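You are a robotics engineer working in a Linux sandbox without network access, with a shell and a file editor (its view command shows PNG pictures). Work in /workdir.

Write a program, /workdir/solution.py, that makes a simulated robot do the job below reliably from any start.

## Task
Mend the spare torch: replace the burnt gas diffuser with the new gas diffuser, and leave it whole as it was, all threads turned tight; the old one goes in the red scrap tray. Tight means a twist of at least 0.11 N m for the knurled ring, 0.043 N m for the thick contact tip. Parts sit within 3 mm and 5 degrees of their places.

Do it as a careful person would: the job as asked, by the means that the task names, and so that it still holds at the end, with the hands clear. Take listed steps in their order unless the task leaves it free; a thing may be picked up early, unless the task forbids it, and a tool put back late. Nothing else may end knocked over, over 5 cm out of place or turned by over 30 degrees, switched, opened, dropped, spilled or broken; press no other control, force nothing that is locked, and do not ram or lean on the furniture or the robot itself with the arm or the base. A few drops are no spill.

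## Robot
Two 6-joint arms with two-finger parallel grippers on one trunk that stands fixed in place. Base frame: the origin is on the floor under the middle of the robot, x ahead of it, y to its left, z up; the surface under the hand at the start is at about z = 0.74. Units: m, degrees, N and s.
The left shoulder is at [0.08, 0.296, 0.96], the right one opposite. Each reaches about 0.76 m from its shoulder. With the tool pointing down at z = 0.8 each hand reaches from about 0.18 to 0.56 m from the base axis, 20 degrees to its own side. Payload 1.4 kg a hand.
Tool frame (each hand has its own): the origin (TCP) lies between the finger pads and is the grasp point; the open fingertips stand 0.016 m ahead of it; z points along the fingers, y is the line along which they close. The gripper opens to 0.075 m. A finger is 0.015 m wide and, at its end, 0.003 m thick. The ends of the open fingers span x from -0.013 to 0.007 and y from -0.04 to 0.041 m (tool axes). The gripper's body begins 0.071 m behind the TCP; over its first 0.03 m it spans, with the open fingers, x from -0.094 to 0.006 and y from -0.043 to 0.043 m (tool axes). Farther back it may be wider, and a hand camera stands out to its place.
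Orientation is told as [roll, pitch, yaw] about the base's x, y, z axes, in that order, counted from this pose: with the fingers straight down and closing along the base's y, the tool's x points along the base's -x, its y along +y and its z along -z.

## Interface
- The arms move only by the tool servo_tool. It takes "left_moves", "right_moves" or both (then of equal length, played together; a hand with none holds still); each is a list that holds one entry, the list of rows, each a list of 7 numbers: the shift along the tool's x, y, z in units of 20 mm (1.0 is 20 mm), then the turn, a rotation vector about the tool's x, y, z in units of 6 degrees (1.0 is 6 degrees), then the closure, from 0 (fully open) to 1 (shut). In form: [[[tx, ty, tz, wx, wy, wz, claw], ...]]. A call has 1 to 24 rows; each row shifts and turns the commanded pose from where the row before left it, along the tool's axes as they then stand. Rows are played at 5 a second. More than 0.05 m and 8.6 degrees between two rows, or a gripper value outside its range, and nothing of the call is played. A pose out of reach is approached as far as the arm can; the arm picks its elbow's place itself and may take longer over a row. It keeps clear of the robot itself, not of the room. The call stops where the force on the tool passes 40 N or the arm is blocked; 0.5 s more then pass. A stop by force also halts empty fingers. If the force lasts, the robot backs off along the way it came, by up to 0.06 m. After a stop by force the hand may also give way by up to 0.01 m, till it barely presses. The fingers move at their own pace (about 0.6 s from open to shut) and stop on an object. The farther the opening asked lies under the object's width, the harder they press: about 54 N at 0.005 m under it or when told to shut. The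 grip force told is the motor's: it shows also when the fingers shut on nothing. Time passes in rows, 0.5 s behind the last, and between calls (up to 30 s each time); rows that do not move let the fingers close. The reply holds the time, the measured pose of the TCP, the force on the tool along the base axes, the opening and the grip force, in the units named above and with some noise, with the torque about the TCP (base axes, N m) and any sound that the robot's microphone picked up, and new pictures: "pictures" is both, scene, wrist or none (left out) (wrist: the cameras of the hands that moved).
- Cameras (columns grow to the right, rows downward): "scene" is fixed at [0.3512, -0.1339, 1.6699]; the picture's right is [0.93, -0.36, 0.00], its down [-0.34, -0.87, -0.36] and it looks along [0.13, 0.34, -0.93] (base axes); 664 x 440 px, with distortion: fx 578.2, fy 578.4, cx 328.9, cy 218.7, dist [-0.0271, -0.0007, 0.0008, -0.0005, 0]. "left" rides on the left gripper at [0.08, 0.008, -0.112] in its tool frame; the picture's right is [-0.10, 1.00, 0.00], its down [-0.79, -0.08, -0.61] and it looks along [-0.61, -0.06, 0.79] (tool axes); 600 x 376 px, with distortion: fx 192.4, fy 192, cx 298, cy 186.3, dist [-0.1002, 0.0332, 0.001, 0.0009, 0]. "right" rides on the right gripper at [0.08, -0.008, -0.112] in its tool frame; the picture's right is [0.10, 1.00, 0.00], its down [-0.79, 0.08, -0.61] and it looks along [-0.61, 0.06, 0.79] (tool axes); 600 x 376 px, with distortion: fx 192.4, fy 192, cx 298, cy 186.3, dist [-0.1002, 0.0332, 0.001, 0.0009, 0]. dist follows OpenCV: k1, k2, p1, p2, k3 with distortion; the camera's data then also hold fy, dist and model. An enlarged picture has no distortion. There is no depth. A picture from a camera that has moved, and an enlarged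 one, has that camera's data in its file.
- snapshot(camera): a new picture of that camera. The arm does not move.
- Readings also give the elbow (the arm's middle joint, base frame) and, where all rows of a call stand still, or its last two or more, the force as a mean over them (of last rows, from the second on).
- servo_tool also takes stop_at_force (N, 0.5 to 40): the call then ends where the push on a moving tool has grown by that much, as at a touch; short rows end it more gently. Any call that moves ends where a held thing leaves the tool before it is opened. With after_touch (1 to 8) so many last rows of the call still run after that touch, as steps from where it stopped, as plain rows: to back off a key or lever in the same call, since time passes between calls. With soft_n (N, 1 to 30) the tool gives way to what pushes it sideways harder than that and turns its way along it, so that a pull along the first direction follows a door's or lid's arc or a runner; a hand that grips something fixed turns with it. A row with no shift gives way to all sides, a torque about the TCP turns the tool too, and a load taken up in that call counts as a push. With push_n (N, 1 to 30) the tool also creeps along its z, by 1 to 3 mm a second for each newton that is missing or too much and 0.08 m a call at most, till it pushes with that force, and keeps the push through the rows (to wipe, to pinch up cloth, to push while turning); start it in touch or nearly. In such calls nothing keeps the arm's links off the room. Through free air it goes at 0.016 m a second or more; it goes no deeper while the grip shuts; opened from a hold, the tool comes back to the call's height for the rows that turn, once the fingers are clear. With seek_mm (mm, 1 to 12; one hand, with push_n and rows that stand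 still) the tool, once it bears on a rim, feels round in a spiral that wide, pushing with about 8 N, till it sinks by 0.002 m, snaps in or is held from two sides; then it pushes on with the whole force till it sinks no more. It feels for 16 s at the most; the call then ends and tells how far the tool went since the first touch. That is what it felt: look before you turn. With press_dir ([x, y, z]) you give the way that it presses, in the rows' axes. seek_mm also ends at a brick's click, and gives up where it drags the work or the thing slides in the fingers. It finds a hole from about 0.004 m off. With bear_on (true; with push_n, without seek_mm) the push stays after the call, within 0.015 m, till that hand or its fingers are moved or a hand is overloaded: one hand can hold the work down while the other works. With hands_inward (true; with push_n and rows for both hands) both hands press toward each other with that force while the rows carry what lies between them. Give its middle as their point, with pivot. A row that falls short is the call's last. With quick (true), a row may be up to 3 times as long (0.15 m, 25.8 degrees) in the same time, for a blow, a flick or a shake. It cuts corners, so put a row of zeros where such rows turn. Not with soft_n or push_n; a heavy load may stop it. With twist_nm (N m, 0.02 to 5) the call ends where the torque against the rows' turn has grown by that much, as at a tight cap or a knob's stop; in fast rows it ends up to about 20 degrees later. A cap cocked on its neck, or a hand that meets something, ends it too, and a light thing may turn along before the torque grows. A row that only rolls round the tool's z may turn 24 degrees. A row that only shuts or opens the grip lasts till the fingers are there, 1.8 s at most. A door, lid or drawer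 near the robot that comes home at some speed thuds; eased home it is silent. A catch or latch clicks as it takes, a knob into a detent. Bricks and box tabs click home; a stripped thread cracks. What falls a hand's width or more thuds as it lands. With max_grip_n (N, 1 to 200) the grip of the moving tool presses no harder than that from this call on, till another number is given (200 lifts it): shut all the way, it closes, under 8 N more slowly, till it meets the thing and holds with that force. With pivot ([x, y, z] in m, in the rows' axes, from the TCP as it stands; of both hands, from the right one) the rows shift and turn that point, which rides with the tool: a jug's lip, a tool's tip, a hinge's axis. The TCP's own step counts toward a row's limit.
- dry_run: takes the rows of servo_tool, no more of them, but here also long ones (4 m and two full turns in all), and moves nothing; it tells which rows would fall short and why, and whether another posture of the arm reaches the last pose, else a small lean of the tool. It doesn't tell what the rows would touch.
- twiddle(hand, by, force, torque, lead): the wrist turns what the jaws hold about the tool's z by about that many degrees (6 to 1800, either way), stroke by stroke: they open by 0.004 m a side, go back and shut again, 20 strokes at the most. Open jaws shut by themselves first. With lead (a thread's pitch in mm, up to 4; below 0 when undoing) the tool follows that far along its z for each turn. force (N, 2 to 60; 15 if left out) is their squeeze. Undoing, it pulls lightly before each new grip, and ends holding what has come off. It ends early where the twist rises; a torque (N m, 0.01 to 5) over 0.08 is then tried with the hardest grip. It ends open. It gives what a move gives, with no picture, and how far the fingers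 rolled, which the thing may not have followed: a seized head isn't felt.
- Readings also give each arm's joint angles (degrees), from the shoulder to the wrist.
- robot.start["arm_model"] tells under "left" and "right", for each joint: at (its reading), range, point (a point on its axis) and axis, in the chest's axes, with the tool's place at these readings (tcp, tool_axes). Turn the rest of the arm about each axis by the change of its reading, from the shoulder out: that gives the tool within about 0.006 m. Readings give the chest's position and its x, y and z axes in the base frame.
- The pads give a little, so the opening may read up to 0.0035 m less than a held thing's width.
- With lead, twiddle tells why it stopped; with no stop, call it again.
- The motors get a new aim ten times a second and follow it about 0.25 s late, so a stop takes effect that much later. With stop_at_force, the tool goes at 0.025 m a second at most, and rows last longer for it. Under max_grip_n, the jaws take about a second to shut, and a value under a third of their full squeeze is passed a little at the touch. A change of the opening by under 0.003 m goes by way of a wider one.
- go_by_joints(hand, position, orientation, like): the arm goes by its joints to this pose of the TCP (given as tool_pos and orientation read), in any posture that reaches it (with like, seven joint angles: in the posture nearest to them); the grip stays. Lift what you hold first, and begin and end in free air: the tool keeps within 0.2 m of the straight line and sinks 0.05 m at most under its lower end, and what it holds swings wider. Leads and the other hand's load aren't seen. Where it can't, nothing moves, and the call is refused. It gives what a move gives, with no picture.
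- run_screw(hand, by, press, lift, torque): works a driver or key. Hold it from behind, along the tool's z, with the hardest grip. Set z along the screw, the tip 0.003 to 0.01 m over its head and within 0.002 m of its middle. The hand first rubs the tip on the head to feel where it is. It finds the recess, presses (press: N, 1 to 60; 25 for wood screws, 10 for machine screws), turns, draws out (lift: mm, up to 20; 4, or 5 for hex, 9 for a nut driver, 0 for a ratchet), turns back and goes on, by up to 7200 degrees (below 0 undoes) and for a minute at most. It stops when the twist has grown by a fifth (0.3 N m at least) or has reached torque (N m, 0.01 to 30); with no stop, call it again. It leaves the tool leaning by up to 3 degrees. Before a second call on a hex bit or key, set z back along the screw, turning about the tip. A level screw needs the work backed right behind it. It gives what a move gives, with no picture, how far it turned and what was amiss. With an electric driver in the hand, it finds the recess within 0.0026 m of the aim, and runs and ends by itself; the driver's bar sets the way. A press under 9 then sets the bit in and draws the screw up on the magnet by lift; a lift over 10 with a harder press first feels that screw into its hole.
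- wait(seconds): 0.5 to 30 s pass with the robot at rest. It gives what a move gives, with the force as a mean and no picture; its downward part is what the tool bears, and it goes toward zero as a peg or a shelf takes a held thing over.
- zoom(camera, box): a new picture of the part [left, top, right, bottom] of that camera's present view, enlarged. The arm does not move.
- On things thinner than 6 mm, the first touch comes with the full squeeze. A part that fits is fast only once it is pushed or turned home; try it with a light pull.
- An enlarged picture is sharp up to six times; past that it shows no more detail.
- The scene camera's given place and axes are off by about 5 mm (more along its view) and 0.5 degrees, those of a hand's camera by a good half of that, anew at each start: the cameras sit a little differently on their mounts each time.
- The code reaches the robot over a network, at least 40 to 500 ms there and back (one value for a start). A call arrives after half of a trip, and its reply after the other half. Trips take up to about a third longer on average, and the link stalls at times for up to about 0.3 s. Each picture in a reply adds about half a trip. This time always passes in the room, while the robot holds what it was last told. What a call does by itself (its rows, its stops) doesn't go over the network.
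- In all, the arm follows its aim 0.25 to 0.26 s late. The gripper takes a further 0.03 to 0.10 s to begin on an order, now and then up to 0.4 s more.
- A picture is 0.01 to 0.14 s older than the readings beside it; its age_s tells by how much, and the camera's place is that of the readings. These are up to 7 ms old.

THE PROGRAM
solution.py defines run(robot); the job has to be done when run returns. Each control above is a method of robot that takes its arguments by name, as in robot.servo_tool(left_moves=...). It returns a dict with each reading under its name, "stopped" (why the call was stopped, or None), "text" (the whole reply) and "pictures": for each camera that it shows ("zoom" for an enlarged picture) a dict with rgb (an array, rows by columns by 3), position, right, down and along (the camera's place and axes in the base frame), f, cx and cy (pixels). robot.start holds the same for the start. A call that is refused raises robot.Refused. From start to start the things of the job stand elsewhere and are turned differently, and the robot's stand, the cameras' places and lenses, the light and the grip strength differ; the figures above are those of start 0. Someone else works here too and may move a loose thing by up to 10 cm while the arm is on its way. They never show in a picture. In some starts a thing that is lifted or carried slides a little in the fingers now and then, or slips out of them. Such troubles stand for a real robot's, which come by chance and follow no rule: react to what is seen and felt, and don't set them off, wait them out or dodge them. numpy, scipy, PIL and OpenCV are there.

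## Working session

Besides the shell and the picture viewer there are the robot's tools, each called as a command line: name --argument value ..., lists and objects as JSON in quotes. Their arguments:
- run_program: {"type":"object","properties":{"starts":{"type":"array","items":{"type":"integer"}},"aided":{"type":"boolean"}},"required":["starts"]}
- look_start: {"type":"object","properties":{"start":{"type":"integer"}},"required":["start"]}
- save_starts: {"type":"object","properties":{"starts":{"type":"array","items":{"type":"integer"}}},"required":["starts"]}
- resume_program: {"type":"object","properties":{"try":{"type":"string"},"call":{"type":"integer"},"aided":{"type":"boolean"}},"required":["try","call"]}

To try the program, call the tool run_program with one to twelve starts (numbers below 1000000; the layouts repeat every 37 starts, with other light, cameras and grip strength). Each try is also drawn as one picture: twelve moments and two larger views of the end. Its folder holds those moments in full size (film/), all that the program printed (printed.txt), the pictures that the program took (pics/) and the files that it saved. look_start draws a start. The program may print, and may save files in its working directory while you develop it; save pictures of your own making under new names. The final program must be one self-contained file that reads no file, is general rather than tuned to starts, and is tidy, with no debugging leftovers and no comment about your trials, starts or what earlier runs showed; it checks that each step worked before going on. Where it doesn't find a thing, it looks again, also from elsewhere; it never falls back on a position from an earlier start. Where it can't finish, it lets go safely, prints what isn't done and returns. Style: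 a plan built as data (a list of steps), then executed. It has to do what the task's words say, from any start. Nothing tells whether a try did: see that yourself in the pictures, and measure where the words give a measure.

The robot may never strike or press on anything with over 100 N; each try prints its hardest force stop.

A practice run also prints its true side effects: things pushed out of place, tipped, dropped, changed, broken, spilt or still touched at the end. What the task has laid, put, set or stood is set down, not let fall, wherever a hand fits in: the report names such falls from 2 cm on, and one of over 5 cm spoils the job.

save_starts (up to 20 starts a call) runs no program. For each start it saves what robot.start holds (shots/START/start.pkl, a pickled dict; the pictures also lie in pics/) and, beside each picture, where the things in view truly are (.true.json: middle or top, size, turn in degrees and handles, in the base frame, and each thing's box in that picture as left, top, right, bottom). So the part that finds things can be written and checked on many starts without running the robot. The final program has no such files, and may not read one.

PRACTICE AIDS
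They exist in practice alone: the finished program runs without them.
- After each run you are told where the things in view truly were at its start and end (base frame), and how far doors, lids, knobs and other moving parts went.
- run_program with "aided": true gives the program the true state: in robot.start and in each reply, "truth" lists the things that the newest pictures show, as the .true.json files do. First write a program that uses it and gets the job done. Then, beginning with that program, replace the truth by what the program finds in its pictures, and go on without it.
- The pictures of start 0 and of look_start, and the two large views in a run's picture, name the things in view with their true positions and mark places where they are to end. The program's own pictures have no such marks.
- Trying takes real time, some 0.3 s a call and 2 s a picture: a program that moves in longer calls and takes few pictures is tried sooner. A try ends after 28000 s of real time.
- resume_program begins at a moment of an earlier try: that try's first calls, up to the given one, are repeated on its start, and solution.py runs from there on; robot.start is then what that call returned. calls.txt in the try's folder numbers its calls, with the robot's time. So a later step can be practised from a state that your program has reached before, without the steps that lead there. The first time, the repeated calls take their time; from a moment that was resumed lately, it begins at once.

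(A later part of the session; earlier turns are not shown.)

```bash
cd /workdir && cat src/c_parts.py src/dev.py
```

```text
# ---------------------------------------------------------------- round parts

class Part:
    """A round part: its section (radius and height in mm), and how high and how wide it is gripped."""

    def __init__(self, name, section, hold, width):
        self.name, self.profile, self.hold, self.width = name, MM * np.array(section), MM * hold, MM * width
        self.radius, self.height = self.profile.max(0)


SLEEVE = [(6.1, 0), (10.1, 0), (10.35, 0.4), (10.35, 21.7), (6.1, 22), (5.4, 21.2), (5.4, 1.4), (6.1, 0)]
NOZZLE = Part("nozzle", [(12.5, 0), (14.3, 0), (14.3, 18), (14, 56), (11, 86), (9, 86), (12.5, 0)], 23, 28)
TIP = Part("contact tip", [(0, 0), (1.4, 0), (3, 3), (3, 8), (6, 8.2), (6, 29), (3.4, 37.6), (0.6, 38), (0, 38)], 12, 12)
RING = Part("knurled ring", [(5.8, 0), (8.5, 0), (8.9, 0.6), (8.9, 11), (8.3, 12), (6.1, 12), (5.4, 11.1),
                             (5.4, 1.4), (5.8, 0)], 3.5, 18)
BURNT = Part("burnt diffuser", SLEEVE, 6, 21)
NEW = Part("new diffuser", SLEEVE, 6, 21)


def solid_edges(profile, eye, spacing=0.0012):
    """The visible rims and outline of a body turned from a profile of (radius, height) pairs.

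    Returns points, the edges' directions there, and whether each point lies on the outline."""
    bearing, far = np.arctan2(eye[1], eye[0]), np.hypot(*eye[:2])
    points, along = [], []
    for (r0, z0), (r1, z1) in zip(profile, profile[1:]):
        turns = bearing + np.linspace(0, 2 * np.pi, int(2 * np.pi * r0 / spacing), endpoint=False)
        points += [(r0 * np.cos(a), r0 * np.sin(a), z0) for a in turns]
        along += [(-np.sin(a), np.cos(a), 0) for a in turns]
        touch = (r0 + (r1 - r0) * (eye[2] - z0) / (z1 - z0)) / far if z1 - z0 > 2 * spacing else 1
        for a in bearing + np.array([-1, 1]) * np.arccos(touch) if abs(touch) < 1 else ():
            ends = np.array([(r * np.cos(a), r * np.sin(a), z) for r, z in ((r0, z0), (r1, z1))])
            line = np.linspace(*ends, int((z1 - z0) / spacing) + 1)[1:-1]
            points += list(line)
            along += [unit(ends[1] - ends[0])] * len(line)
    points, along = np.array(points), np.array(along)
    seen = ~pierces(profile, points, unit(eye - points))
    return points[seen], along[seen], ~pierces(profile, points[seen], unit(points[seen] - eye))


def pierces(profile, points, ways):
    """Whether rays from points run through the body."""
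    cell, low = 0.0001, profile[:, 1].min() - 0.001
    section = np.zeros((int(np.ptp(profile[:, 1]) / cell) + 20, int(profile[:, 0].max() / cell) + 10), np.uint8)
    section = cv2.erode(cv2.fillPoly(section, [np.int32(np.round((profile - [0, low]) / cell))], 1), np.ones((3, 3)))
    rays = points[:, None] + ways[:, None] * np.geomspace(0.0008, 0.1, 50)[:, None]
    rows = np.round((rays[..., 2] - low) / cell).astype(int).clip(0, len(section) - 1)
    columns = np.round(np.hypot(rays[..., 0], rays[..., 1]) / cell).astype(int).clip(0, section.shape[1] - 1)
    return section[rows, columns].any(1)


def fit_solid(view, profile, guess, spread, starts=(np.zeros(6),), hidden=None):
    """Fits a round part to the edges in a picture, beginning at the likeliest of some twists of a guess.

    `spread` is the covariance of the twist. Returns the pose and the share of the edges that fit."""
    tones = np.sqrt(cv2.GaussianBlur(view.rgb, (0, 0), 1.0) + 4)
    eye = view.pose[:3, 3]

    def edges(at):
        model, along, _ = solid_edges(profile, carry(inverse(at), eye))
        keep = view.shows(view.project(carry(at, model))) & (True if hidden is None else ~hidden(carry(at, model)))
        model, along = model[keep], along[keep] @ at[:3, :3].T
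        return (model, *view.normals(carry(at, model), along, np.cross(carry(at, model) - eye, along)))

    def strength(values):
        pixels = view.project(carry(nudged(guess, values), model))
        inner, outer = view.sample(np.array([pixels - 2 * normal, pixels + 2 * normal]), tones)
        return np.tanh(np.linalg.norm(outer - inner, axis=-1) / 1.5).sum()

    model, _, normal = edges(guess)
    if len(model) < 20:
        return guess, 0.0
    values = max(starts, key=strength)
    for reach in (8, 4, 3):
        model, pixels, normal = edges(nudged(guess, values))
        offsets, colours, shown = view.profiles(pixels, normal, reach + 3)
        slope = 2 * np.linalg.norm(ndimage.gaussian_filter1d(np.sqrt(colours + 4), 2.0, axis=1, order=1), axis=-1)
        good = shown & (slope > 0.12) & (abs(offsets) <= reach)
        offset, score = best_peaks(offsets, slope, good * np.tanh(slope / 0.6) / (1 + 2 * (offsets / reach) ** 2))
        values, _, miss = fit_edges(lambda v: view.project(carry(nudged(guess, v), model)), values, spread,
                                    pixels + offset[:, None] * normal, normal, 0.3 * score, max(1.2, reach / 3))
    view.found = (pixels + offset[:, None] * normal)[score > 0], model[score > 0], miss[score > 0]  # dev
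    return nudged(guess, values), np.mean((score > 0) & (abs(miss) < 1.5))

# ---- dev harness
import pickle, traceback, time
np.set_printoptions(precision=2, suppress=True, linewidth=220)
DBG = open('dbg.txt', 'w')
class Log:
    def __init__(s, robot):
        s.r = robot; s.start = robot.start; s.Refused = robot.Refused; s.log = [('start', {}, s.strip(robot.start))]; s.t = 0; s.npic = 0
    def strip(s, r):
        d = dict(r); d['pictures'] = {c: {k: v for k, v in p.items() if k != 'rgb'} for c, p in r.get('pictures', {}).items()}; return d
    def __getattr__(s, n):
        f = getattr(s.r, n)
        def g(**k):
            r = f(**k); s.log.append((n, k, s.strip(r))); s.t = r.get('time_s', s.t); s.npic += len(r.get('pictures', {}))
            odd = [l for l in r['text'].split('\n') if not l.startswith(('left_', 'right_', 'chest', 'time_s', 'left joints allow', 'right joints allow', 'taken')) and 'times; it has' not in l]
            if odd or r['stopped']: note('!!', n, r['stopped'], odd)
            return r
        return g
LOG = None; VIEWS = []
def fmt(a):
    if isinstance(a, (float, np.floating)): return '%.3g' % a if abs(a) < 100 else '%.0f' % a
    return ' '.join(str(a).split()).replace('[ ', '[')
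def note(*a): print('#%d p%d %.0fs' % (len(LOG.log) - 1, LOG.npic, LOG.t), *map(fmt, a), file=DBG, flush=True)
Arm.note = staticmethod(note)
_pic = Arm.picture
def _picture(self, box):
    v = _pic(self, box); VIEWS.append((LOG.npic, v, dict(side=self.side, mount=self.mount, joints=self.joints, aim=self.aim, opening=self.opening, plate=self.plate.copy(), guess=v.pose.copy())))
    if len(VIEWS) > 6: VIEWS[-7][1].rgb = None
    return v
Arm.picture = _picture
def wr(arm):
    r=arm.reply;s=arm.side;return np.array(r.get(s+'_mean force',r[s+'_contact_force'])).round(1),r[s+'_ft_torque'][2],r[s+'_gripper_width']*1e3,r[s+'_finger_force']
Arm.tell = lambda self, *a: note(*a, show(self.hand), 'foot', self.foot * 1e3, *wr(self))
def show(at): return np.r_[at[:3, 3] * 1e3, angles(at)].round(1)
class _P(pickle.Pickler):
    def persistent_id(s, o):
        if isinstance(o, Log): return 'robot'
        if isinstance(o, Part): return 'cls:' + [k for k, v in globals().items() if v is o][0]
        if isinstance(o, type) and globals().get(o.__name__) is o: return 'cls:' + o.__name__
        if callable(o) and getattr(o, '__globals__', None) is globals() and not hasattr(o, '__self__'): return 'cls:' + o.__qualname__
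class _U(pickle.Unpickler):
    def persistent_load(s, i): return LOG if i == 'robot' else eval(i[4:])
def checkpoint(name, state):
    with open('ck_%s.pkl' % name, 'wb') as f: _P(f).dump(state)
    note('CHECKPOINT', name, 'call', getattr(LOG.r, '_n', None))
def restore(blob):
    import io, base64, zlib
    return _U(io.BytesIO(zlib.decompress(base64.b64decode(blob)))).load()
def harness(main):
    def run(robot):
        global LOG
        LOG = Log(robot)
        try: main(LOG)
        except Exception: note(traceback.format_exc()); print('EXC', traceback.format_exc()[-300:])
        finally:
            pickle.dump(LOG.log, open('log.pkl', 'wb')); pickle.dump([(n, v.pose, d) for n, v, d in VIEWS], open('views.pkl', 'wb')); note('cpu', time.process_time()); DBG.flush()
    return run
```

```bash
cd /workdir && cat src/d_arm.py
```

```text
# ---------------------------------------------------------------- the arm

JOINTS = [0, 1, 3, 4, 5, 6]
SHOULDER, ELBOW, ROLL = 1, 2, 5
FULL_OPENING = 0.075

# The hand frame sits between the fingertips, with z pointing at the wrist's pitch joint. Upright,
# the hand can spin a part about z while the stiff-running shoulder and elbow stand still.
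HAND = frame(rotation([0, 180 + 9.9, 0]), [0.001, 0, 0.016])

STIFFNESS = np.radians([80, 80, 80, 5, 5, 5])           # N m for each degree of lag
GIVE = np.array([0.34, 0.06, 0.03, 0.05, 0.14, 0.07])   # share of a lag that the gears add to it
DRAG = np.array([0.55, 1.6, 0.8, 1.1, 1.0, 0.85])       # usual lag by friction
LEAN = np.array([0.0, -0.25, -0.2, 0.0, 0.0, 0.0])      # usual lag by weight
DELAY = np.array([0.03, 0.03, 0.03, 0.08, 0.14, 0.2])   # seconds that a joint trails its aim
JUMP = np.array([0.35, 0.55, 0.55, 0.9, 0.7, 0.6])      # a joint that breaks loose goes this far
SCATTER = np.array([0.1, 0.12, 0.15, 0.1, 0.08, 0.15])  # and stops about this far off

# The errors of the arm's readings: joint offsets, sag, passing joint errors, the twist of the
# bench frame, and the plate's x, y and yaw on the board.
OFFSET, SAG, PASSING, BENCH, PLATE_AT = slice(0, 6), slice(6, 12), slice(12, 18), slice(18, 24), slice(24, 27)
ERROR_MEAN = np.r_[np.zeros(6), 0, 1.5, 0, 4, 10, 0, np.zeros(6), 0, 0, 0.005, 0, -1, 0, np.zeros(3)]
ERROR_SIZE = np.r_[0.7, 1, 1, 2, 2, 4, 0.01, 1.5, 1.5, 3, 3, 0.5, 0.06, 0.04, 0.04, 0.1, 0.1, 0.1,
                   0.012, 0.012, 0.005, 0.4, 0.6, 0.7, 0.002, 0.002, 1]

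WIDE = (70 / 600, 0.0, 530 / 600, 288 / 376)
FINGERTIPS = (215 / 600, 120 / 376, 385 / 600, 226 / 376)


def read_tool(reply, side):
    roll, pitch, yaw = reply[side + "_orientation"]
    return pose(reply[side + "_tool_pos"], yaw, pitch, roll) @ np.diag([-1.0, 1, -1, 1])


class Chain:
    """An arm's nominal kinematics in the base frame."""

    def __init__(self, start, side):
        model = start["arm_model"][side]
        self.home, self.limits, self.points, self.axes = (
            np.array(model[key], float)[JOINTS] for key in ("at", "range", "point", "axis"))
        self.chest = frame(np.array(start["chest axes"]).T, start["chest position"])
        u, _, vt = np.linalg.svd(np.array(model["tool_axes"]).T)
        self.tip = frame(u @ vt, model["tcp"])

    def forward(self, joints):
        """The tool's pose, and each joint's axis and a point on it."""
        at, axes, points = self.chest, [], []
        for axis, point, by in zip(self.axes, self.points, joints - self.home):
            axes.append(at[:3, :3] @ axis)
            points.append(carry(at, point))
            turn = rotation(axis * by)
            at = at @ frame(turn, point - turn @ point)
        return at @ self.tip, np.array(axes), np.array(points)

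    def levers(self, joints, point=(0, 0, 0)):
        """The twist of a point of the tool for one degree of each joint."""
        tool, axes, points = self.forward(joints)
        return np.c_[np.radians(np.cross(axes, carry(tool, point) - points)), axes].T

    def joints_for(self, tool, joints):
        for _ in range(8):
            lever = self.levers(joints) * [[300]] * np.array([[1]] * 3 + [[1 / 300]] * 3)
            miss = gap(self.forward(joints)[0], tool) * [300, 300, 300, 1, 1, 1]
            joints = joints + np.linalg.solve(lever.T @ lever + 1e-5 * np.eye(6), lever.T @ miss).clip(-20, 20)
        return joints


class Friction:
    """Learns how far each joint comes to rest behind its aim, by angle and direction."""

    def __init__(self):
        self.stops = [[] for _ in JOINTS]

    def note(self, joint, angle, direction, lag):
        self.stops[joint] = self.stops[joint][-79:] + [(angle, direction, lag - LEAN[joint] - direction * DRAG[joint])]

    def lag(self, joints, directions):
        """Expected lags for rows of joint angles; direction 0 is the middle of the dead band."""
        joints, directions = np.atleast_2d(joints), np.atleast_2d(directions)
        lags = LEAN + directions * DRAG
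        for j, stops in enumerate(self.stops):
            if stops:
                angle, direction, surprise = np.array(stops).T

                def likeness(a, d):
                    near = np.exp(-((a[:, None] - angle) / 4) ** 2 / 2)
                    return 0.04 + 0.04 * near + d[:, None] * direction * (0.06 + 0.01 * near)

                noise = np.diag(0.004 + 0.001 * np.arange(len(stops))[::-1])
                lags[:, j] += likeness(joints[:, j], directions[:, j]) @ np.linalg.solve(
                    likeness(angle, direction) + noise, surprise)
        return lags


class Arm:
    """One soft arm, steered by its joints and placed by what its camera sees of the board."""

    def __init__(self, robot, side, bench):
        self.robot, self.side = robot, side
        self.chain, self.friction = Chain(robot.start, side), Friction()
        self.limits = self.chain.limits + [[3, -3], [3, -3], [20, -3], [2, -2], [3, -3], [4, -4]]
        self.base = inverse(bench)
        self.errors, self.doubt = ERROR_MEAN.copy(), np.diag(ERROR_SIZE ** 2)
        self.lens = View(robot.start["pictures"][side])
        self.told_mount = self.mount = inverse(read_tool(robot.start, side)) @ self.lens.told
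        self.aim = self.joints = self.last_seen = self.chain.home
        self.reply, self.claw = robot.start, 0.0

    # -- where the hand is

    def tool_at(self, joints, errors=None):
        errors = self.errors if errors is None else errors
        weight = -np.degrees(self.chain.levers(joints, (-0.03, 0, -0.12))[2])
        true = joints + errors[OFFSET] + errors[SAG] * weight + errors[PASSING]
        return nudged(np.eye(4), errors[BENCH]) @ self.base @ self.chain.forward(true)[0]

    def hand_at(self, joints):
        return self.tool_at(joints) @ HAND

    def levers(self, joints):
        lever = self.chain.levers(joints, HAND[:3, 3])
        return np.vstack([self.base[:3, :3] @ lever[:3], self.base[:3, :3] @ lever[3:]])

    @property
    def hand(self):
        return self.hand_at(self.joints)

    @property
    def opening(self):
        return self.reply[self.side + "_gripper_width"]

    @property
    def plate(self):
        return self.errors[PLATE_AT]

    def heading(self, place):
        """The yaw that points from the shoulder at a place; there the wrist's roll is centred."""
        x, y = (place - carry(self.base @ self.chain.chest, self.chain.points[0]))[:2]
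        return np.degrees(np.arctan2(y, x))

    def solve(self, goal, joints=None, free=range(6)):
        """Joint angles for a pose of the hand, and how far they miss it (mm and degrees together)."""
        joints, free = np.array(self.joints if joints is None else joints), list(free)
        scale = np.array([1e3, 1e3, 1e3, 1.5, 1.5, 1.5])
        for _ in range(30):
            miss = gap(self.hand_at(joints), goal) * scale
            lever = self.levers(joints)[:, free] * scale[:, None]
            before = joints.copy()
            step = np.linalg.solve(lever.T @ lever + 1e-3 * np.eye(len(free)), lever.T @ miss)
            joints[free] += step / max(1, abs(step).max() / 20)
            joints = joints.clip(*self.limits.T)
            if abs(joints - before).max() < 0.01:
                break
        return joints, np.linalg.norm(gap(self.hand_at(joints), goal) * scale)

    # -- talking to the robot

    def hear(self, reply):
        """Takes in a reply: the joints are a blend of their own readings and the tool's."""
        self.reply = reply
        read = np.array(reply[self.side + "_joint angles"])[JOINTS]
        scale = np.array([1e4, 1e4, 1e4, 30, 30, 30])
        lever = self.chain.levers(read) * scale[:, None]
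        miss = gap(self.chain.forward(read)[0], read_tool(reply, self.side)) * scale
        read = read + np.linalg.solve(lever.T @ lever + 900 * np.eye(6), lever.T @ miss)
        self.joints = read - GIVE * np.clip(self.aim - read, -1.2 * DRAG, 1.2 * DRAG)

    def jump(self, tool):
        """Sends the tool to a pose in the base frame, which also makes its aim known exactly."""
        yaw, pitch, roll = angles(tool @ np.diag([-1.0, 1, -1, 1]))
        reply = self.robot.go_by_joints(hand=self.side, position=tool[:3, 3].tolist(),
                                        orientation=[float(roll), float(pitch), float(yaw)])
        self.aim = self.chain.joints_for(tool, np.array(reply[self.side + "_joint angles"])[JOINTS])
        self.hear(reply)

    def play(self, aims, **options):
        """Plays a list of aims for the joints, five a second."""
        rows, at = [], self.chain.forward(self.aim)[0]
        for aim in aims:
            goal = self.chain.forward(aim)[0]
            twist = gap(np.eye(4), inverse(at) @ goal)
            rows.append([*(twist[:3] / 0.02).tolist(), *(twist[3:] / 6).tolist(), float(self.claw)])
            at = goal
        for first in range(0, len(rows), 24):
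            part = np.array(rows[first:first + 24]).round(9)
            quick = np.linalg.norm(part[:, :3], axis=1).max() > 2.45 or np.linalg.norm(part[:, 3:6], axis=1).max() > 1.4
            reply = self.robot.servo_tool(**{self.side + "_moves": [part.tolist()]}, **options,
                                          **({"quick": True} if quick else {}))
            self.aim = np.array(aims[first + len(part) - 1])
            self.hear(reply)
            if reply["stopped"]:
                raise Trouble("the move was stopped: %s" % reply["stopped"])

    def open(self, width):
        self.claw = 1 - width / FULL_OPENING
        self.play([self.aim])

    def shut(self, force):
        self.claw = 1.0
        self.play([self.aim] * 3, max_grip_n=force)

    # -- moving

    def load(self, joints, push):
        """The lags by which the joints push the hand upward with so many newtons."""
        return np.degrees(self.levers(joints)[2]) * push / STIFFNESS

    def rest(self):
        """Aims at the middle of each joint's dead band, so that the hand pushes on nothing."""
        self.play([self.joints + self.friction.lag(self.joints, np.zeros(6))[0]])

    def follow(self, path, free=True, hold=2, extra=0.0):
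        """Leads the joints along a path, with each aim set ahead by what friction will take."""
        path = np.array(path)
        steps = np.diff(np.vstack([self.joints, path]), axis=0)
        directions, way, turned_at = np.zeros_like(path), np.zeros(6), self.joints.copy()
        for k, joints in enumerate(path):
            ahead = path[min(k + 1, len(path) - 1)]
            onward = np.where((ahead - joints) * steps[k] > 0, ahead, joints)
            way = np.where(abs(onward - turned_at) > 0.12, np.sign(onward - turned_at), way)
            turned_at = np.where((joints - turned_at) * way > 0, joints, turned_at)
            directions[k] = way
        aims = path + self.friction.lag(path, directions) + extra
        self.play([*(aims + DELAY * steps / 0.2 * (abs(steps) > 1)), *[aims[-1]] * hold])
        if free:
            for j in np.flatnonzero(way):
                self.friction.note(j, self.joints[j], way[j], self.aim[j] - self.joints[j])

    def line(self, goal, joints=None, stride=0.02, swing=8.0, free=range(6)):
        """A path of joint angles that takes the hand straight to a pose, and its worst miss."""
        joints = self.joints if joints is None else joints
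        start, end = (np.r_[at[:3, 3], angles(at)] for at in (self.hand_at(joints), goal))
        length = max(np.linalg.norm((end - start)[:3]) / stride, np.linalg.norm((end - start)[3:]) / swing)
        pace = np.r_[0.5, np.ones(int(length)), 0.5, 0.2] if length > 0.5 else np.ones(2)
        path, worst = [], 0.0
        for share in np.cumsum(pace) / pace.sum():
            values = start + share * (end - start)
            joints, miss = self.solve(pose(values[:3], *values[3:]), joints, free)
            path.append(joints)
            worst = max(worst, miss)
        return path, worst

    def move(self, *goals, stride=0.02, swing=8.0, free=True):
        path = []
        for goal in goals:
            leg, miss = self.line(goal, path[-1] if path else None, stride, swing)
            if miss > 4:
                raise Trouble("a place is out of the %s arm's reach" % self.side)
            path += leg
        self.follow(path, free)

    def settle(self, goal, within=(0.6, 0.6, 0.8), tilt=1.0, point=(0, 0, 0), slant=(0, 0), tries=8):
        """Brings a point of the hand to where the goal pose has it, within so many mm along x, y, z.

        Joints stick and then jump, but stop at a repeatable lag. So only the few that are needed
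        move, and one that has little to go first backs off. `slant` is how far the goal lies aside
        for each unit of height above it. Returns whether it got there."""
        spot = frame(origin=point)
        scale = np.diag(1 / np.r_[np.multiply(within, MM), tilt, tilt, 3.0])
        scale[:2, 2] = -np.diag(scale)[:2] * slant
        for attempt in range(tries + 1):
            miss = scale @ gap(self.hand @ spot, goal @ spot)
            if abs(miss).max() < 1 or attempt == tries:
                return abs(miss).max() < 1
            lever = self.levers(self.joints)
            lever[:3] += np.radians(np.cross(lever[3:].T, self.hand[:3, :3] @ point)).T
            lever = scale @ lever
            choices = []
            for used in itertools.product((0, 1), repeat=6):
                part = lever * used
                step = np.linalg.solve(part.T @ part + 0.02 * np.eye(6), part.T @ miss)
                left = miss - lever @ step
                cost = (left ** 2 + left ** 4).sum() + 0.1 * ((part * SCATTER) ** 2).sum() + 0.03 * sum(used)
                choices.append((cost + 100 * (abs(left).max() > 0.9), step))
            step = min(choices, key=lambda choice: choice[0])[1]
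            short = (abs(step) > 1e-6) & (abs(step) < JUMP)
            away = np.where(np.isin(range(6), (SHOULDER, ELBOW)), np.sign(lever[2]), -np.sign(step))
            back = self.joints + short * (away * 1.2 * JUMP + step * (away * step > 0))
            end = self.joints + step
            count = int(max(2, abs(step).max() // 1.5))
            self.follow([back] * (4 * short.any()) + list(np.linspace(back, end, count + 1)[1:]), hold=3)

    # -- looking

    def picture(self, box):
        """An enlarged picture of a part of the view (in shares of it), posed by the readings."""
        box = (np.reshape(box, (2, 2)) * self.lens.size).ravel()
        view = View(self.robot.zoom(camera=self.side, box=[int(round(v)) for v in box])["pictures"]["zoom"])
        view.pose = self.tool_at(self.joints) @ self.mount
        return view

    def closeup(self, point, size):
        """An enlarged picture of what lies within `size` of a point."""
        camera = self.tool_at(self.joints) @ self.mount
        pixels = self.lens.project(point + size * np.vstack([np.eye(3), -np.eye(3)]), camera) / self.lens.size
        half = np.clip(np.ptp(pixels, axis=0).max() / 2, 1 / 12, 0.5)
        middle = pixels.mean(0).clip(half, 1 - half)
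        return self.picture(np.r_[middle - half, middle + half])

    def find_mount(self):
        self.mount = fit_fingers(self.picture(FINGERTIPS), self.told_mount, self.opening)

    def unsettle_plate(self):
        """The hand has been at the torch, which may have shifted."""
        self.doubt[PLATE_AT, PLATE_AT] += np.diag([0.0003, 0.0003, 0.2]) ** 2

    def locate(self):
        """Looks at the board and corrects the errors of the readings, as a Kalman filter does."""
        keep = np.ones(len(self.errors))
        keep[PASSING] = 0.8 * np.exp(-abs(self.joints - self.last_seen).sum() / 40)
        self.errors = self.errors * keep
        self.doubt = self.doubt * np.outer(keep, keep) + np.diag((1 - keep ** 2) * ERROR_SIZE ** 2)
        self.last_seen = self.joints
        view = self.picture(WIDE)
        camera = view.pose
        effect = slopes(lambda e: np.r_[gap(camera, self.tool_at(self.joints, e) @ self.mount), e[PLATE_AT]],
                        self.errors)
        spread = effect @ self.doubt @ effect.T
        sizes, ways = np.linalg.eigh(spread[3:6, 3:6])
        vague = np.sqrt(sizes[-1])
        starts = [np.zeros(3)] if vague < 1.5 else [
            ways @ (np.sqrt(sizes) * k) for k in itertools.product((-1, 0, 1), (-1, 0, 1), (-2, -1, 0, 1, 2))]
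        fits = []
        for start in starts:
            view.pose = camera
            values = spread[:, 3:6] @ np.linalg.solve(spread[3:6, 3:6], start)
            fits.append(fit_outline(view, self.plate, spread, (20, 12, 6, 3, 2)[0 if vague > 0.5 else 2:], values))
        view.pose = camera
        values, covariance, count = fit_outline(view, self.plate, spread, (3, 2), max(fits, key=lambda f: f[2])[0])
        self.note("locate", count, values * np.r_[[1e3] * 3, 1, 1, 1, 1e3, 1e3, 1], self.plate * [1e3, 1e3, 1])  # dev
        if count < 45:
            raise Trouble("the board's edges do not show in the hand's camera")
        gain = self.doubt @ effect.T @ np.linalg.inv(spread)
        self.errors = self.errors + gain @ values
        self.doubt = self.doubt - gain @ (spread - covariance) @ gain.T
        for _ in range(2):
            left = gap(self.tool_at(self.joints) @ self.mount, view.pose)
            self.errors = self.errors + gain @ np.r_[left, 0, 0, 0]
        return view
```

```bash
cd /workdir && cat src/e_hand.py
```

```text
# ---------------------------------------------------------------- handling parts

SPINNERS = (0, 3, 4, 5)


class Lost(Trouble):
    """A part is not in the fingers, or not where it was seen."""


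class Hand(Arm):
    """An arm that handles round parts. `grip` is the pose in the hand of the part held or aimed at."""

    part, grip = None, np.eye(4)

    @property
    def foot(self):
        return (self.hand @ self.grip)[:3, 3]

    def holding(self, place, turn=0.0):
        """The hand's pose that has the part upright with its foot at a place."""
        return pose(place, self.heading(place) + turn) @ inverse(self.grip)

    def reaches(self, goal):
        joints, miss = self.solve(goal)
        return miss < 1 and joints[ELBOW] > 35

    def eased(self, goal):
        """A pose, leaning outward as far as the arm needs to get there."""
        axis = pose([0, 0, 0], self.heading(goal[:3, 3]))[:3, 1]
        leaning = [nudged(goal, np.r_[0, 0, 0, -lean * axis]) for lean in range(0, 60, 4)]
        return next(filter(self.reaches, leaning), leaning[-1])

    def travel(self, goal, height):
        """Goes up, across and down to a pose, with fingers and part above a height on the way."""
        top = height + (self.part.hold if self.part else 0)
        self.move(*(self.eased(shifted(at, UP * max(top - at[2, 3], 0))) for at in (self.hand, goal)), self.eased(goal))

    def approach(self, goal, within=(0.8, 0.8, 0.9), slant=(0, 0), looks=3):
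        """Brings the part's foot to where a pose has it, as confirmed by the camera."""
        self.locate()
        for _ in range(looks):
            if self.settle(goal, within, 1.2, self.grip[:3, 3], slant, tries=0):
                break
            self.settle(goal, np.multiply(within, 0.85), 1.0, self.grip[:3, 3], slant)
            self.locate()
        self.tell("approached")  # dev

    def grasp(self, part, place, force):
        """Shuts the fingers on a part that stands at a place."""
        self.rest()
        self.shut(force)
        self.part = part
        self.feel()
        self.locate()
        self.grip = inverse(self.hand) @ pose(place, angles(self.hand)[0])
        self.tell("grasped")  # dev

    def feel(self):
        if not -3.5 * MM < self.opening - self.part.width < 2 * MM:
            raise Lost("the %s is not in the fingers" % self.part.name)

    def inspect(self, fresh=False):
        """Looks how the part sits in the fingers. Only a part that has slid changes its height there."""
        self.feel()
        part = self.part
        view = self.closeup(carry(self.hand @ self.grip, UP * part.height / 2), part.height / 2 + 0.012)
        view.pose = inverse(HAND) @ self.mount
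        guess = pose(self.grip[:3, 3] * [1, 0, 1], 0, angles(self.grip)[1])
        starts = [np.array([x * MM, 0, z * MM, 0, tilt, 0]) for x in np.arange(-4, 4.1, 0.5) for z in (0,) for tilt in (-3, 0, 3)]
        grip, share = fit_solid(view, part.profile, guess, np.diag([0.002, 0.0005, 0.00005, 1, 2, 0.01]) ** 2, starts)
        loose, share2 = fit_solid(view, part.profile, grip, np.diag([0.002, 0.0005, 0.003, 1, 2, 0.01]) ** 2)
        self.note("inspect", part.name, show(self.grip), show(grip), share, show(loose), share2)  # dev
        self.grip = grip

    def release(self):
        self.rest()
        self.open(self.part.width + 0.014)
        self.part = None

    def slide(self, place, turn=0.0, stride=0.004):
        """Moves the part's foot to a place, in touch with whatever guides or stops it."""
        self.move(self.holding(place, turn), stride=stride, free=False)
        self.tell("slid")  # dev

    def wiggle(self):
        """Rocks the soft wrist, so that a part that bears on a chamfer slides off it."""
        turns = np.radians(np.arange(0, 900, 45))
        sway = np.outer(3.0 * np.sin(turns), np.eye(6)[3]) + np.outer(2.0 * np.cos(turns), np.eye(6)[4])
        self.play([*(self.aim + sway), *[self.aim] * 2])
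        self.tell("wiggled")  # dev

    def enter(self, mouth, turn=0.0, play=0.7):
        """Leads the part's foot past a mouth. The shoulder alone lowers it, along a known arc."""
        lever = self.levers(self.solve(self.holding(mouth, turn))[0])[:3, SHOULDER]
        for _ in range(6):
            hover = shifted(self.holding(mouth, turn), 0.004 * lever / lever[2])
            self.approach(hover, (play, play, 2.0), lever[:2] / lever[2])
            end = self.joints + np.eye(6)[SHOULDER] * (mouth[2] - 0.007 - self.foot[2]) / lever[2]
            self.follow(np.linspace(self.joints, end, 8)[1:], free=False, hold=3)
            self.tell("entered", mouth * 1e3)  # dev
            if self.foot[2] > mouth[2] - 0.003:
                self.wiggle()
            self.locate()
            if self.foot[2] < mouth[2] - 0.003:
                return
            self.slide(mouth + 0.005 * UP, turn)
            self.inspect()
        raise Trouble("the %s does not go into its place" % self.part.name)

    def spot(self, part, place, reach=0.005):
        """Where a standing part is, looked for near a place."""
        view = self.closeup(place + UP * part.height / 2, part.height / 2 + 0.012 + reach)
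        steps = np.arange(-reach, reach + 1e-6, 0.0006)
        at, share = fit_solid(view, part.profile, frame(origin=place), np.diag([reach, reach, 1e-4, 0.1, 0.1, 0.01]) ** 2,
                              [np.array([x, y, 0, 0, 0, 0]) for x in steps for y in steps])
        self.note("spot", part.name, place * 1e3, at[:3, 3] * 1e3, share)  # dev
        if share < 0.35:
            raise Lost("the %s does not stand where it stood" % part.name)
        return at[:3, 3]

    def spin(self, axis, turn, trim, push=0.0):
        """Spins the hand about an upright axis. `trim` learns what the same stroke misses each time."""
        path, _ = self.line(self.holding(np.r_[axis[:2], self.foot[2]], turn), swing=16, free=SPINNERS)
        self.follow(path, free=False, extra=np.linspace(0, 1, len(path))[:, None] * trim + push)
        trim[[0, 3, 4]] = (trim + 0.6 * (path[-1] - self.joints)).clip(-1, 1)[[0, 3, 4]]
        self.tell("spun", turn, self.aim[ROLL] - self.joints[ROLL])  # dev

    def tug(self):
        """Pulls lightly at the held part, and tells whether it came up."""
        aim, before = self.aim, self.hand
        self.move(shifted(before, 0.008 * UP), free=False)
        self.tell("tug", 1e3 * (self.hand[2, 3] - before[2, 3]))  # dev
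        if self.hand[2, 3] - before[2, 3] > 0.003:
            return True
        self.play([aim] * 2)
        return False
```

```bash
cd /workdir && for f in e5.py e6.py e7.py e8.py e10.py e11.py e12.py; do echo "### $f"; cat $f; done; cat rv.py tr.py
```

```text
### e5.py
def wr(arm):
    r=arm.reply;return np.array(r.get('left_mean force',r['left_contact_force'])),np.array(r['left_ft_torque']),r['left_gripper_width'],r['left_finger_force']
def main(robot):
    o=[t for t in robot.start['truth'] if t['name']=='copper nozzle'][0]['centre']
    robot.go_by_joints(hand='right',position=[.25,-.4,1.0],orientation=[0,0,0])
    arm=Arm(robot,'left',pose([o[0]+.004,o[1]-.003,.75]));arm.lens.rgb=None
    arm.jump(pose([.33,.35,.98])@np.diag([-1.,1,-1,1]))
    arm.move(pose([-.06,.17,.14],0,5));arm.play([arm.aim]*3);arm.find_mount();note('mount',gap(arm.told_mount,arm.mount)*[1e3,1e3,1e3,1,1,1]);arm.locate()
    h=arm.heading(np.zeros(3))
    for y in(50,-50,0):
        arm.move(pose([-.03,0,.16],h+y,-8));arm.play([arm.aim]*3);arm.locate();note(arm.errors[:12])
    G=pose([0,0,.14],h,-10);arm.move(G);note(show(arm.hand));arm.settle(G);note(show(arm.hand));arm.locate()
    G=pose([0,0,.070],h,-10);arm.move(G,stride=.01);note(show(arm.hand));arm.locate();arm.settle(G);note(show(arm.hand));arm.locate();note(show(arm.hand))
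    arm.picture((.3,.25,.7,.65))
    arm.rest();note(show(arm.hand),*wr(arm));arm.shut(30);note(show(arm.hand),*wr(arm));arm.locate();note(show(arm.hand))
    checkpoint('grip',arm)
    a0=arm.aim.copy()
    for j,amp in((3,4),(4,4),(0,1.2),(5,3)):
        for s in(.5,1,0,-.5,-1,0):
            arm.play([a0+np.eye(6)[j]*amp*s]*6);note(j,amp*s,arm.aim-arm.joints,*wr(arm))
    for z in [.0715,.073,.076,.079,.082,.085,.088,.091,.094,.097,.1,.11,.12,.14,.165]:
        q,_=arm.solve(pose([0,0,z],h,-10));d=np.sign(q-arm.solve(pose([0,0,z-.003],h,-10))[0]);a=q+arm.friction.lag(q,d)[0]
        arm.play(list(np.linspace(arm.aim,a,4)[1:])+[a]*4);note(z,show(arm.hand),arm.aim-arm.joints,*wr(arm))
    arm.locate();arm.picture((.3,.1,.7,.65))
    arm.move(pose([-.01,.15,.165],h,-10));arm.locate();arm.picture((.3,.1,.7,.65))
    checkpoint('up',arm)
    v=View(robot.snapshot(camera='scene')['pictures']['scene']);u=v.project([o[0],o[1],.83]);robot.zoom(camera='scene',box=[int(x) for x in(u[0]-50,u[1]-33,u[0]+50,u[1]+33)])
### e6.py
def wr(arm):
    r=arm.reply;return np.array(r.get('left_mean force',r['left_contact_force'])),np.array(r['left_ft_torque']),r['left_gripper_width'],r['left_finger_force']
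def main(robot):
    arm=restore(BLOB)
    P=np.array([-.02,.27,0]);h=arm.heading(P)
    arm.move(pose(P+[0,0,.12],h,-10),pose(P+[0,0,.045],h,-10));arm.locate();note(show(arm.hand),*wr(arm))
    arm.move(pose(P+[0,0,.030],h,-10),stride=.004,free=False);note(show(arm.hand),*wr(arm));arm.locate();arm.rest();arm.open(.05);note(show(arm.hand),*wr(arm))
    arm.move(pose(P+[0,0,.12],h,-10));arm.locate()
    B=np.array([-.013,.14,.01]);h=arm.heading(B)
    arm.move(pose(B+[0,0,.11],h,0),pose(B+[0,0,.02],h,0));arm.play([arm.aim]*3);arm.locate();arm.closeup(B,.03)
    arm.move(pose(B+[0,0,.02],h+60,0));arm.play([arm.aim]*3);arm.locate();arm.closeup(B,.03)
    h0=arm.heading(np.zeros(3));T=np.array([0,0,.085])
    arm.move(pose(B+[0,0,.13],h,0),pose([0,0,.14],h0,0));arm.play([arm.aim]*3);arm.unsettle_plate();arm.locate();arm.closeup(T,.035)
    G=pose([0,0,.135],h0-100,0);arm.move(G);arm.locate();arm.open(.03)
    G=pose([0,0,.098],h0-100,0);arm.move(G,stride=.008);arm.locate();note(arm.settle(G),show(arm.hand));arm.locate();arm.closeup(T+[0,0,.01],.03)
    checkpoint('tip',arm)
    for k in range(3):
        arm.shut(20);note('shut',show(arm.hand),*wr(arm))
        for y in(-96,-92,-88,-60,0,50,100) if k==0 else (100,):
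            arm.move(pose([0,0,.098],h0+y,0),free=False);note(y,show(arm.hand),arm.aim-arm.joints,*wr(arm))
        arm.locate();note(show(arm.hand))
        arm.open(.03);note('open',show(arm.hand),*wr(arm));arm.locate();arm.closeup(T+[0,0,.01],.03)
        arm.move(G,swing=16);note('back',show(arm.hand));arm.locate();note(arm.settle(G),show(arm.hand))
    arm.locate();arm.closeup(T+[0,0,.01],.03)
    checkpoint('tip3',arm)
### e7.py
def wr(arm):
    r=arm.reply;return np.array(r.get('left_mean force',r['left_contact_force'])),np.array(r['left_ft_torque']),r['left_gripper_width'],r['left_finger_force']
def main(robot):
    arm=restore(BLOB);h=arm.heading(np.zeros(3));W=(0,3,4,5)
    trim={1:np.zeros(6),-1:np.zeros(6)}
    def spin(way,free):
        G=pose([*arm.plate[:2],arm.hand[2,3]],h+100*way,0)
        path,miss=arm.line(G,swing=16,free=W)
        arm.follow(path,free=False,hold=2,extra=np.linspace(0,1,len(path))[:,None]*trim[way])
        err=(path[-1]-arm.joints)*np.isin(range(6),W);trim[way]+=.6*err
        note('spin',way,miss,show(arm.hand),err,*wr(arm))
    for k in range(3,20):
        arm.shut(20);spin(1,False)
        z=arm.hand[2,3];a=arm.aim
        arm.move(shifted(arm.hand,[0,0,.008]),free=False);note(k+1,'pull',(arm.hand[2,3]-z)*1e3,show(arm.hand),*wr(arm))
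        if arm.hand[2,3]-z>.003: break
        arm.play([a]*2);arm.open(.026);note('open',show(arm.hand));spin(-1,True)
    arm.locate();arm.closeup(arm.hand[:3,3],.03)
    checkpoint('off',arm)
    arm.move(shifted(arm.hand,[0,0,.015]));arm.move(pose([-.01,0,.13],h,0));arm.play([arm.aim]*2);arm.locate();arm.closeup(arm.hand[:3,3]-[0,0,.01],.03)
    arm.move(pose([.012,0,.125],h,0));arm.play([arm.aim]*2);arm.locate();arm.closeup(arm.hand[:3,3]-[0,0,.015],.03)
    checkpoint('off2',arm)
### e8.py
def main(robot):
    arm=restore(BLOB);arm.__class__=Hand
    arm.part=TIP;arm.grip=pose([.0008,0,-.0123])
    H=np.array([-.0173,.1356,.0128])
    arm.travel(arm.holding(H+.03*UP),.11);arm.locate();arm.inspect()
    arm.move(arm.holding(H+.006*UP),stride=.008)
    arm.enter(H);arm.slide(H-.010*UP);arm.locate();arm.inspect();arm.release();arm.locate();arm.closeup(H+.012*UP,.03)
    checkpoint('parked',arm)
    S=np.r_[arm.plate[:2],.0762];arm.grip=inverse(pose([0,0,RING.hold]))
    arm.travel(arm.holding(S+.025*UP,-100),.11);arm.open(.032);arm.locate();arm.move(arm.holding(S+.002*UP,-100),stride=.008);arm.approach(arm.holding(S,-100))
    trims=np.zeros((2,6))
    for k in range(20):
        if k==0: arm.grasp(RING,S,25)
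        else: arm.shut(25)
        if k==0:
            for y in(-98,-96,-94,-92,-90): arm.spin(S,y,np.zeros(6))
        arm.spin(S,100,trims[0]);arm.locate();arm.closeup(S+.008*UP,.02)
        z=arm.hand[2,3]
        if arm.tug():break
        arm.open(.032);arm.spin(S,-100,trims[1])
    note('strokes',k+1)
    checkpoint('ringoff',arm)
    arm.slide(S+.025*UP,100);arm.locate();arm.inspect()
    P=np.array([-.09,.15,-.0092])
    arm.travel(arm.holding(P+.02*UP),.11);arm.locate();arm.inspect();arm.slide(P-.003*UP);arm.locate();arm.tell('down');arm.inspect();arm.release();arm.locate();arm.closeup(P,.02)
    checkpoint('ringparked',arm)
    S=np.r_[arm.plate[:2],.054];arm.grip=inverse(pose([0,0,BURNT.hold],0,-8))
    arm.travel(arm.holding(S+.045*UP),.11);arm.open(.036);arm.locate();arm.closeup(S+.02*UP,.03);arm.move(arm.holding(S+.002*UP),stride=.008);arm.approach(arm.holding(S))
    arm.grasp(BURNT,S,20);arm.inspect();arm.slide(S+.048*UP);arm.locate();arm.inspect()
    T=np.array([.068,-.143,.005])
    arm.travel(arm.holding(T+.04*UP),.11);arm.locate();arm.inspect();arm.slide(T-.004*UP);arm.locate();arm.tell('down');arm.release();arm.locate();arm.closeup(T+.01*UP,.025)
    N=np.array([-.035,-.1505,.0008]);arm.grip=inverse(pose([0,0,NEW.hold]))
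    arm.travel(arm.holding(N+.04*UP,-20),.06);arm.locate();arm.closeup(N+.01*UP,.025)
    arm.move(arm.holding(N+.04*UP,70));arm.locate();arm.closeup(N+.01*UP,.025)
    checkpoint('atnew',arm)
    arm.move(arm.holding(N+.002*UP,70),stride=.008);arm.approach(arm.holding(N,70));arm.closeup(N+.01*UP,.025);arm.grasp(NEW,N,20);arm.inspect()
    S=np.r_[arm.plate[:2],.0922]
    arm.travel(arm.holding(S+.03*UP),.11);arm.locate();arm.closeup(S-.015*UP,.035);arm.inspect();arm.move(arm.holding(S+.007*UP),stride=.008)
    checkpoint('overstem',arm)
    arm.enter(S);arm.slide(S-.041*UP);arm.locate();arm.tell('down');arm.inspect();arm.release();arm.locate();arm.closeup(S-.02*UP,.03)
    checkpoint('newon',arm)
### e10.py
def fetch(arm,part,P,lean,force):
    arm.grip=inverse(pose([0,0,part.hold],0,-lean))
    arm.travel(arm.holding(P+(part.height-part.hold+.012)*UP),.135);arm.open(part.width+.016);arm.locate();P=arm.spot(part,P)
    arm.move(arm.holding(P+.003*UP),stride=.008);arm.approach(arm.holding(P));P=arm.spot(part,P,.002);arm.grasp(part,P,force);arm.inspect()
def screw(arm,part,S,force,n,z):
    trims=np.zeros((2,6))
    for k in range(n+1):
        if k:
            arm.open(part.width+.014);arm.spin(S,100,trims[1]);arm.grip=inverse(pose([0,0,0]));arm.settle(arm.holding(np.r_[S[:2],z],100),(2,2,1.2),2)
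            if k==n: return
            arm.shut(force)
        push=np.eye(6)[1]*(np.diff(arm.friction.lag([arm.joints]*2,[[0]*6,[1]*6]),axis=0)[0,1]+.6)*(k==0)
        arm.spin(S,-100,trims[0],push)
        if k==0: arm.tug()
def probe(arm,S,part,turns,name):
    for t in turns:
        path,_=arm.line(arm.holding(np.r_[S[:2],arm.foot[2]],t),swing=5,free=SPINNERS);arm.follow(path,free=False,hold=0)
        note(t,'lag',arm.aim[5]-arm.joints[5],arm.reply['left_ft_torque'],[x['yaw'] for x in arm.reply['truth'] if name in x['name']],show(arm.hand),*wr(arm)[2:])
def main(robot):
    arm=restore(BLOB);S=np.r_[arm.plate[:2],.0918]
    screw(arm,RING,S,25,5,.079);arm.locate()
    checkpoint('ring5',arm)
    arm.shut(30);probe(arm,S,RING,range(90,-41,-10),'ring')
    arm.open(.032);arm.spin(S,100,np.zeros(6));arm.settle(arm.holding(np.r_[S[:2],.079],100),(2,2,1.2),2);arm.locate()
    checkpoint('ringon',arm)
    arm.shut(200);probe(arm,S,RING,range(90,19,-10),'ring')
    arm.open(.032)
    fetch(arm,TIP,np.array([-.0165,.136,.0048]),0,20)
    arm.slide(arm.foot+.02*UP)
    arm.travel(arm.holding(S+.02*UP,100),.11);arm.locate();arm.inspect();arm.move(arm.holding(S+.007*UP,100),stride=.008)
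    arm.enter(S,100);arm.slide(S-.009*UP,100);arm.locate();arm.tell('down');arm.inspect()
    checkpoint('tipdown',arm)
    screw(arm,TIP,S,20,7,.097);arm.locate()
    arm.shut(25);probe(arm,S,TIP,range(90,-21,-10),'tip')
    arm.open(.032);arm.spin(S,100,np.zeros(6));arm.settle(arm.holding(np.r_[S[:2],.097],100),(2,2,1.2),2);arm.locate()
    arm.shut(200);probe(arm,S,TIP,range(90,19,-10),'tip')
    arm.open(.032);checkpoint('tipon',arm)
    fetch(arm,NOZZLE,np.array([-.023,.268,.0008]),8,40)
    arm.travel(arm.holding(S+.045*UP),.135);arm.locate();arm.inspect()
    arm.approach(arm.holding(S+.04*UP),(2,2,3));arm.slide(S+.002*UP,stride=.006)
    arm.enter(S-.004*UP,play=1.5);arm.enter(S-.016*UP,play=1);arm.slide(S-.033*UP);arm.enter(S-.038*UP)
    checkpoint('nozdown',arm)
    for d in(.055,.06,.065,.07,.075,.08,.085,.09): arm.slide(S-d*UP)
    arm.locate();arm.inspect();arm.release();arm.locate();arm.closeup(S-.05*UP,.025)
    checkpoint('nozon',arm)
### e11.py
def fetch(arm,part,P,lean,force):
    arm.grip=inverse(pose([0,0,part.hold],0,-lean))
    arm.travel(arm.holding(P+(part.height-part.hold+.012)*UP),.135);arm.open(part.width+.016);arm.locate();P=arm.spot(part,P)
    arm.move(arm.holding(P+.003*UP),stride=.008);arm.approach(arm.holding(P));P=arm.spot(part,P,.002);arm.grasp(part,P,force);arm.inspect()
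def screw(arm,part,S,force,n,z):
    trims=np.zeros((2,6))
    for k in range(n+1):
        if k:
            arm.open(part.width+.014);arm.spin(S,100,trims[1]);arm.grip=inverse(pose([0,0,0]));arm.settle(arm.holding(np.r_[S[:2],z],100),(2,2,1.2),2)
            if k==n: return
            arm.shut(force)
        push=np.eye(6)[1]*(np.diff(arm.friction.lag([arm.joints]*2,[[0]*6,[1]*6]),axis=0)[0,1]+.6)*(k==0)
        arm.spin(S,-100,trims[0],push)
        if k==0: arm.tug()
def probe(arm,S,part,turns,name):
    for t in turns:
        path,_=arm.line(arm.holding(np.r_[S[:2],arm.foot[2]],t),swing=5,free=SPINNERS);arm.follow(path,free=False,hold=0)
        note(t,'lag',arm.aim[5]-arm.joints[5],arm.reply['left_ft_torque'],[x['yaw'] for x in arm.reply['truth'] if name in x['name']],show(arm.hand),*wr(arm)[2:])
def main(robot):
    arm=restore(BLOB);S=np.r_[arm.plate[:2],.0918]
    fetch(arm,TIP,np.array([-.0165,.136,.0048]),0,20)
    arm.slide(arm.foot+.02*UP)
    arm.travel(arm.holding(S+.02*UP,100),.11);arm.locate();arm.inspect();arm.move(arm.holding(S+.007*UP,100),stride=.008)
    arm.enter(S,100);arm.slide(S-.009*UP,100);arm.locate();arm.tell('down');arm.inspect()
    checkpoint('tipdown',arm)
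    screw(arm,TIP,S,20,7,.097);arm.locate()
    arm.shut(25);probe(arm,S,TIP,range(90,-21,-10),'tip')
    arm.open(.032);arm.spin(S,100,np.zeros(6));arm.settle(arm.holding(np.r_[S[:2],.097],100),(2,2,1.2),2);arm.locate()
    arm.open(.032);checkpoint('tipon',arm)
    fetch(arm,NOZZLE,np.array([-.023,.268,.0008]),8,40)
    arm.travel(arm.holding(S+.045*UP),.135);arm.locate();arm.inspect()
    arm.approach(arm.holding(S+.04*UP),(2,2,3));arm.slide(S+.002*UP,stride=.006)
    arm.enter(S-.004*UP,play=1.5);arm.enter(S-.016*UP,play=1);arm.slide(S-.033*UP);arm.enter(S-.038*UP)
    checkpoint('nozdown',arm)
    for d in(.052,.055,.058,.061,.064,.067,.07,.075,.08): arm.slide(S-d*UP)
    arm.locate();arm.inspect();arm.release();arm.locate();arm.closeup(S-.05*UP,.025)
    checkpoint('nozon',arm)
    arm.shut(40);arm.slide(S+.045*UP);arm.travel(arm.holding(np.array([-.02,.268,.02])),.135);arm.slide(np.array([-.02,.268,-.003]));arm.release()
    arm.grip=np.eye(4);arm.travel(arm.holding(S+.04*UP,100),.135);arm.locate();arm.move(arm.holding(S+.007*UP,100),stride=.008);arm.approach(arm.holding(S+.005*UP,100))
    for f in(40,200):
        arm.shut(f);probe(arm,S,TIP,range(90,9,-10) if f==40 else range(0,-81,-10),'tip');arm.open(.03)
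### e12.py
def main(robot):
    arm=Arm(robot,'left',pose([.45,.2,.75]));arm.lens.rgb=None
    arm.jump(pose([.42,.42,.93],20,-10)@np.diag([-1.,1,-1,1]));a0=arm.aim.copy()
    rng=np.random.default_rng(0);use=np.array([1,1,0,1,1,0.]);D=np.array([.5,1.7,0,1.3,.8,0]);sc=np.array([.5,.7,0,1,1,0])
    P=dict(A=[1.1]*4+[.55,0],B=[1.1]*4+list(np.linspace(1.1,0,7)[1:]),C=[2]*4+[1.6,1.2,.8,.4,0],D=[2]*4+[1.3,.7,.35,.15,.05,0],E=[3]*4+[2,1,0],F=[2.4]*4+[1.8,1.2,.6,0],G=[1.1]*4+[0])
    for name,p in P.items():
        L=[]
        for k in range(10):
            g=a0+use*rng.uniform(-.6,.6,6)*sc
            arm.play([g-use*(sc*d+(2*D if i<4 else 0)) for i,d in enumerate(p)]+[g]*3);L.append(g-arm.joints)
        note(name,np.mean(L,0),np.std(L,0))
    for name in 'ACDE':
        L=[];p=P[name];use=np.array([0,0,0,1,1,0.])
        for k in range(10):
            g=a0+use*rng.uniform(-.6,.6,6)*sc
            arm.play([g-use*(sc*d+(2*D if i<4 else 0)) for i,d in enumerate(p)]+[g]*3);L.append(g-arm.joints)
        note('wrist',name,np.mean(L,0),np.std(L,0))
"""offline helpers: views of a run"""
import glob,json,pickle,numpy as np,cv2
from PIL import Image
import lib
from lib import *
def load(f):
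    p=json.load(open(f[:-4]+'.json'));p['rgb']=np.array(Image.open(f).convert('RGB'));return p
class Run:
    def __init__(s,name):
        s.dir=glob.glob('runs/%s*'%name)[0]
        s.files=sorted((f for f in glob.glob(s.dir+'/pics/*.png') if '/000_' not in f),key=lambda f:int(f.split('/')[-1].split('_')[0]))
        s.log=pickle.load(open(s.dir+'/log.pkl','rb'));n=sum(len(r['pictures']) for _,_,r in s.log[1:]);s.files=s.files[len(s.files)-n:]
        s.meta={n:(p,d) for n,p,d in pickle.load(open(s.dir+'/views.pkl','rb'))}
    def view(s,n):
        v=View(load(s.files[n-1]))
        if n in s.meta: v.pose,v.d=s.meta[n]; v.hand=v.pose@inverse(v.d['mount'])@HAND if 'mount' in v.d else None
        return v
def draw(v,pts=(),sc=1.5,col=(0,255,0),im=None,r=.7):
    if im is None: im=cv2.resize(v.rgb.clip(0,255).astype(np.uint8),None,fx=sc,fy=sc,interpolation=cv2.INTER_CUBIC)
    for p in np.reshape(pts,(-1,2)):
        if abs(p).max()<5000: cv2.circle(im,tuple(int(x) for x in ((p+.5)*sc-.5)*16),int(16*r),col,-1,cv2.LINE_AA,4)
    return im
def sheet(ims,cols,out='tmp/m.png',labels=None):
    h=max(i.shape[0] for i in ims);w=max(i.shape[1] for i in ims);rows=-(-len(ims)//cols)
    M=np.zeros((rows*h,cols*w,3),np.uint8)
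    for k,i in enumerate(ims):
        i=np.ascontiguousarray(i)
        if labels: cv2.putText(i,str(labels[k]),(3,14),cv2.FONT_HERSHEY_SIMPLEX,.45,(255,255,0),1,cv2.LINE_AA)
        M[k//cols*h:k//cols*h+i.shape[0],k%cols*w:k%cols*w+i.shape[1]]=i
    Image.fromarray(M).save(out)
def gam(im,g=.7): return (255*(im/255.)**g).astype(np.uint8)
if __name__=='__main__':
    import sys
    R=Run(sys.argv[1]);cols=int(sys.argv[2]);sc=float(sys.argv[3]);ns=[int(a) for a in sys.argv[4:]]
    sheet([gam(draw(R.view(n),sc=sc),.8) for n in ns],cols,labels=ns)
import sys,pickle,glob
log=pickle.load(open(glob.glob('runs/%s*'%sys.argv[1])[0]+'/log.pkl','rb'));last={}
for i,(n,k,r) in enumerate(log):
    for t in r.get('truth') or []:
        if any(a in t['name'] for a in sys.argv[2:]):
            v=(t.get('centre'),t['yaw'],t.get('tilt'))
            if last.get(t['name'])!=v: print(i,t['name'],*v)
            last[t['name']]=v
```

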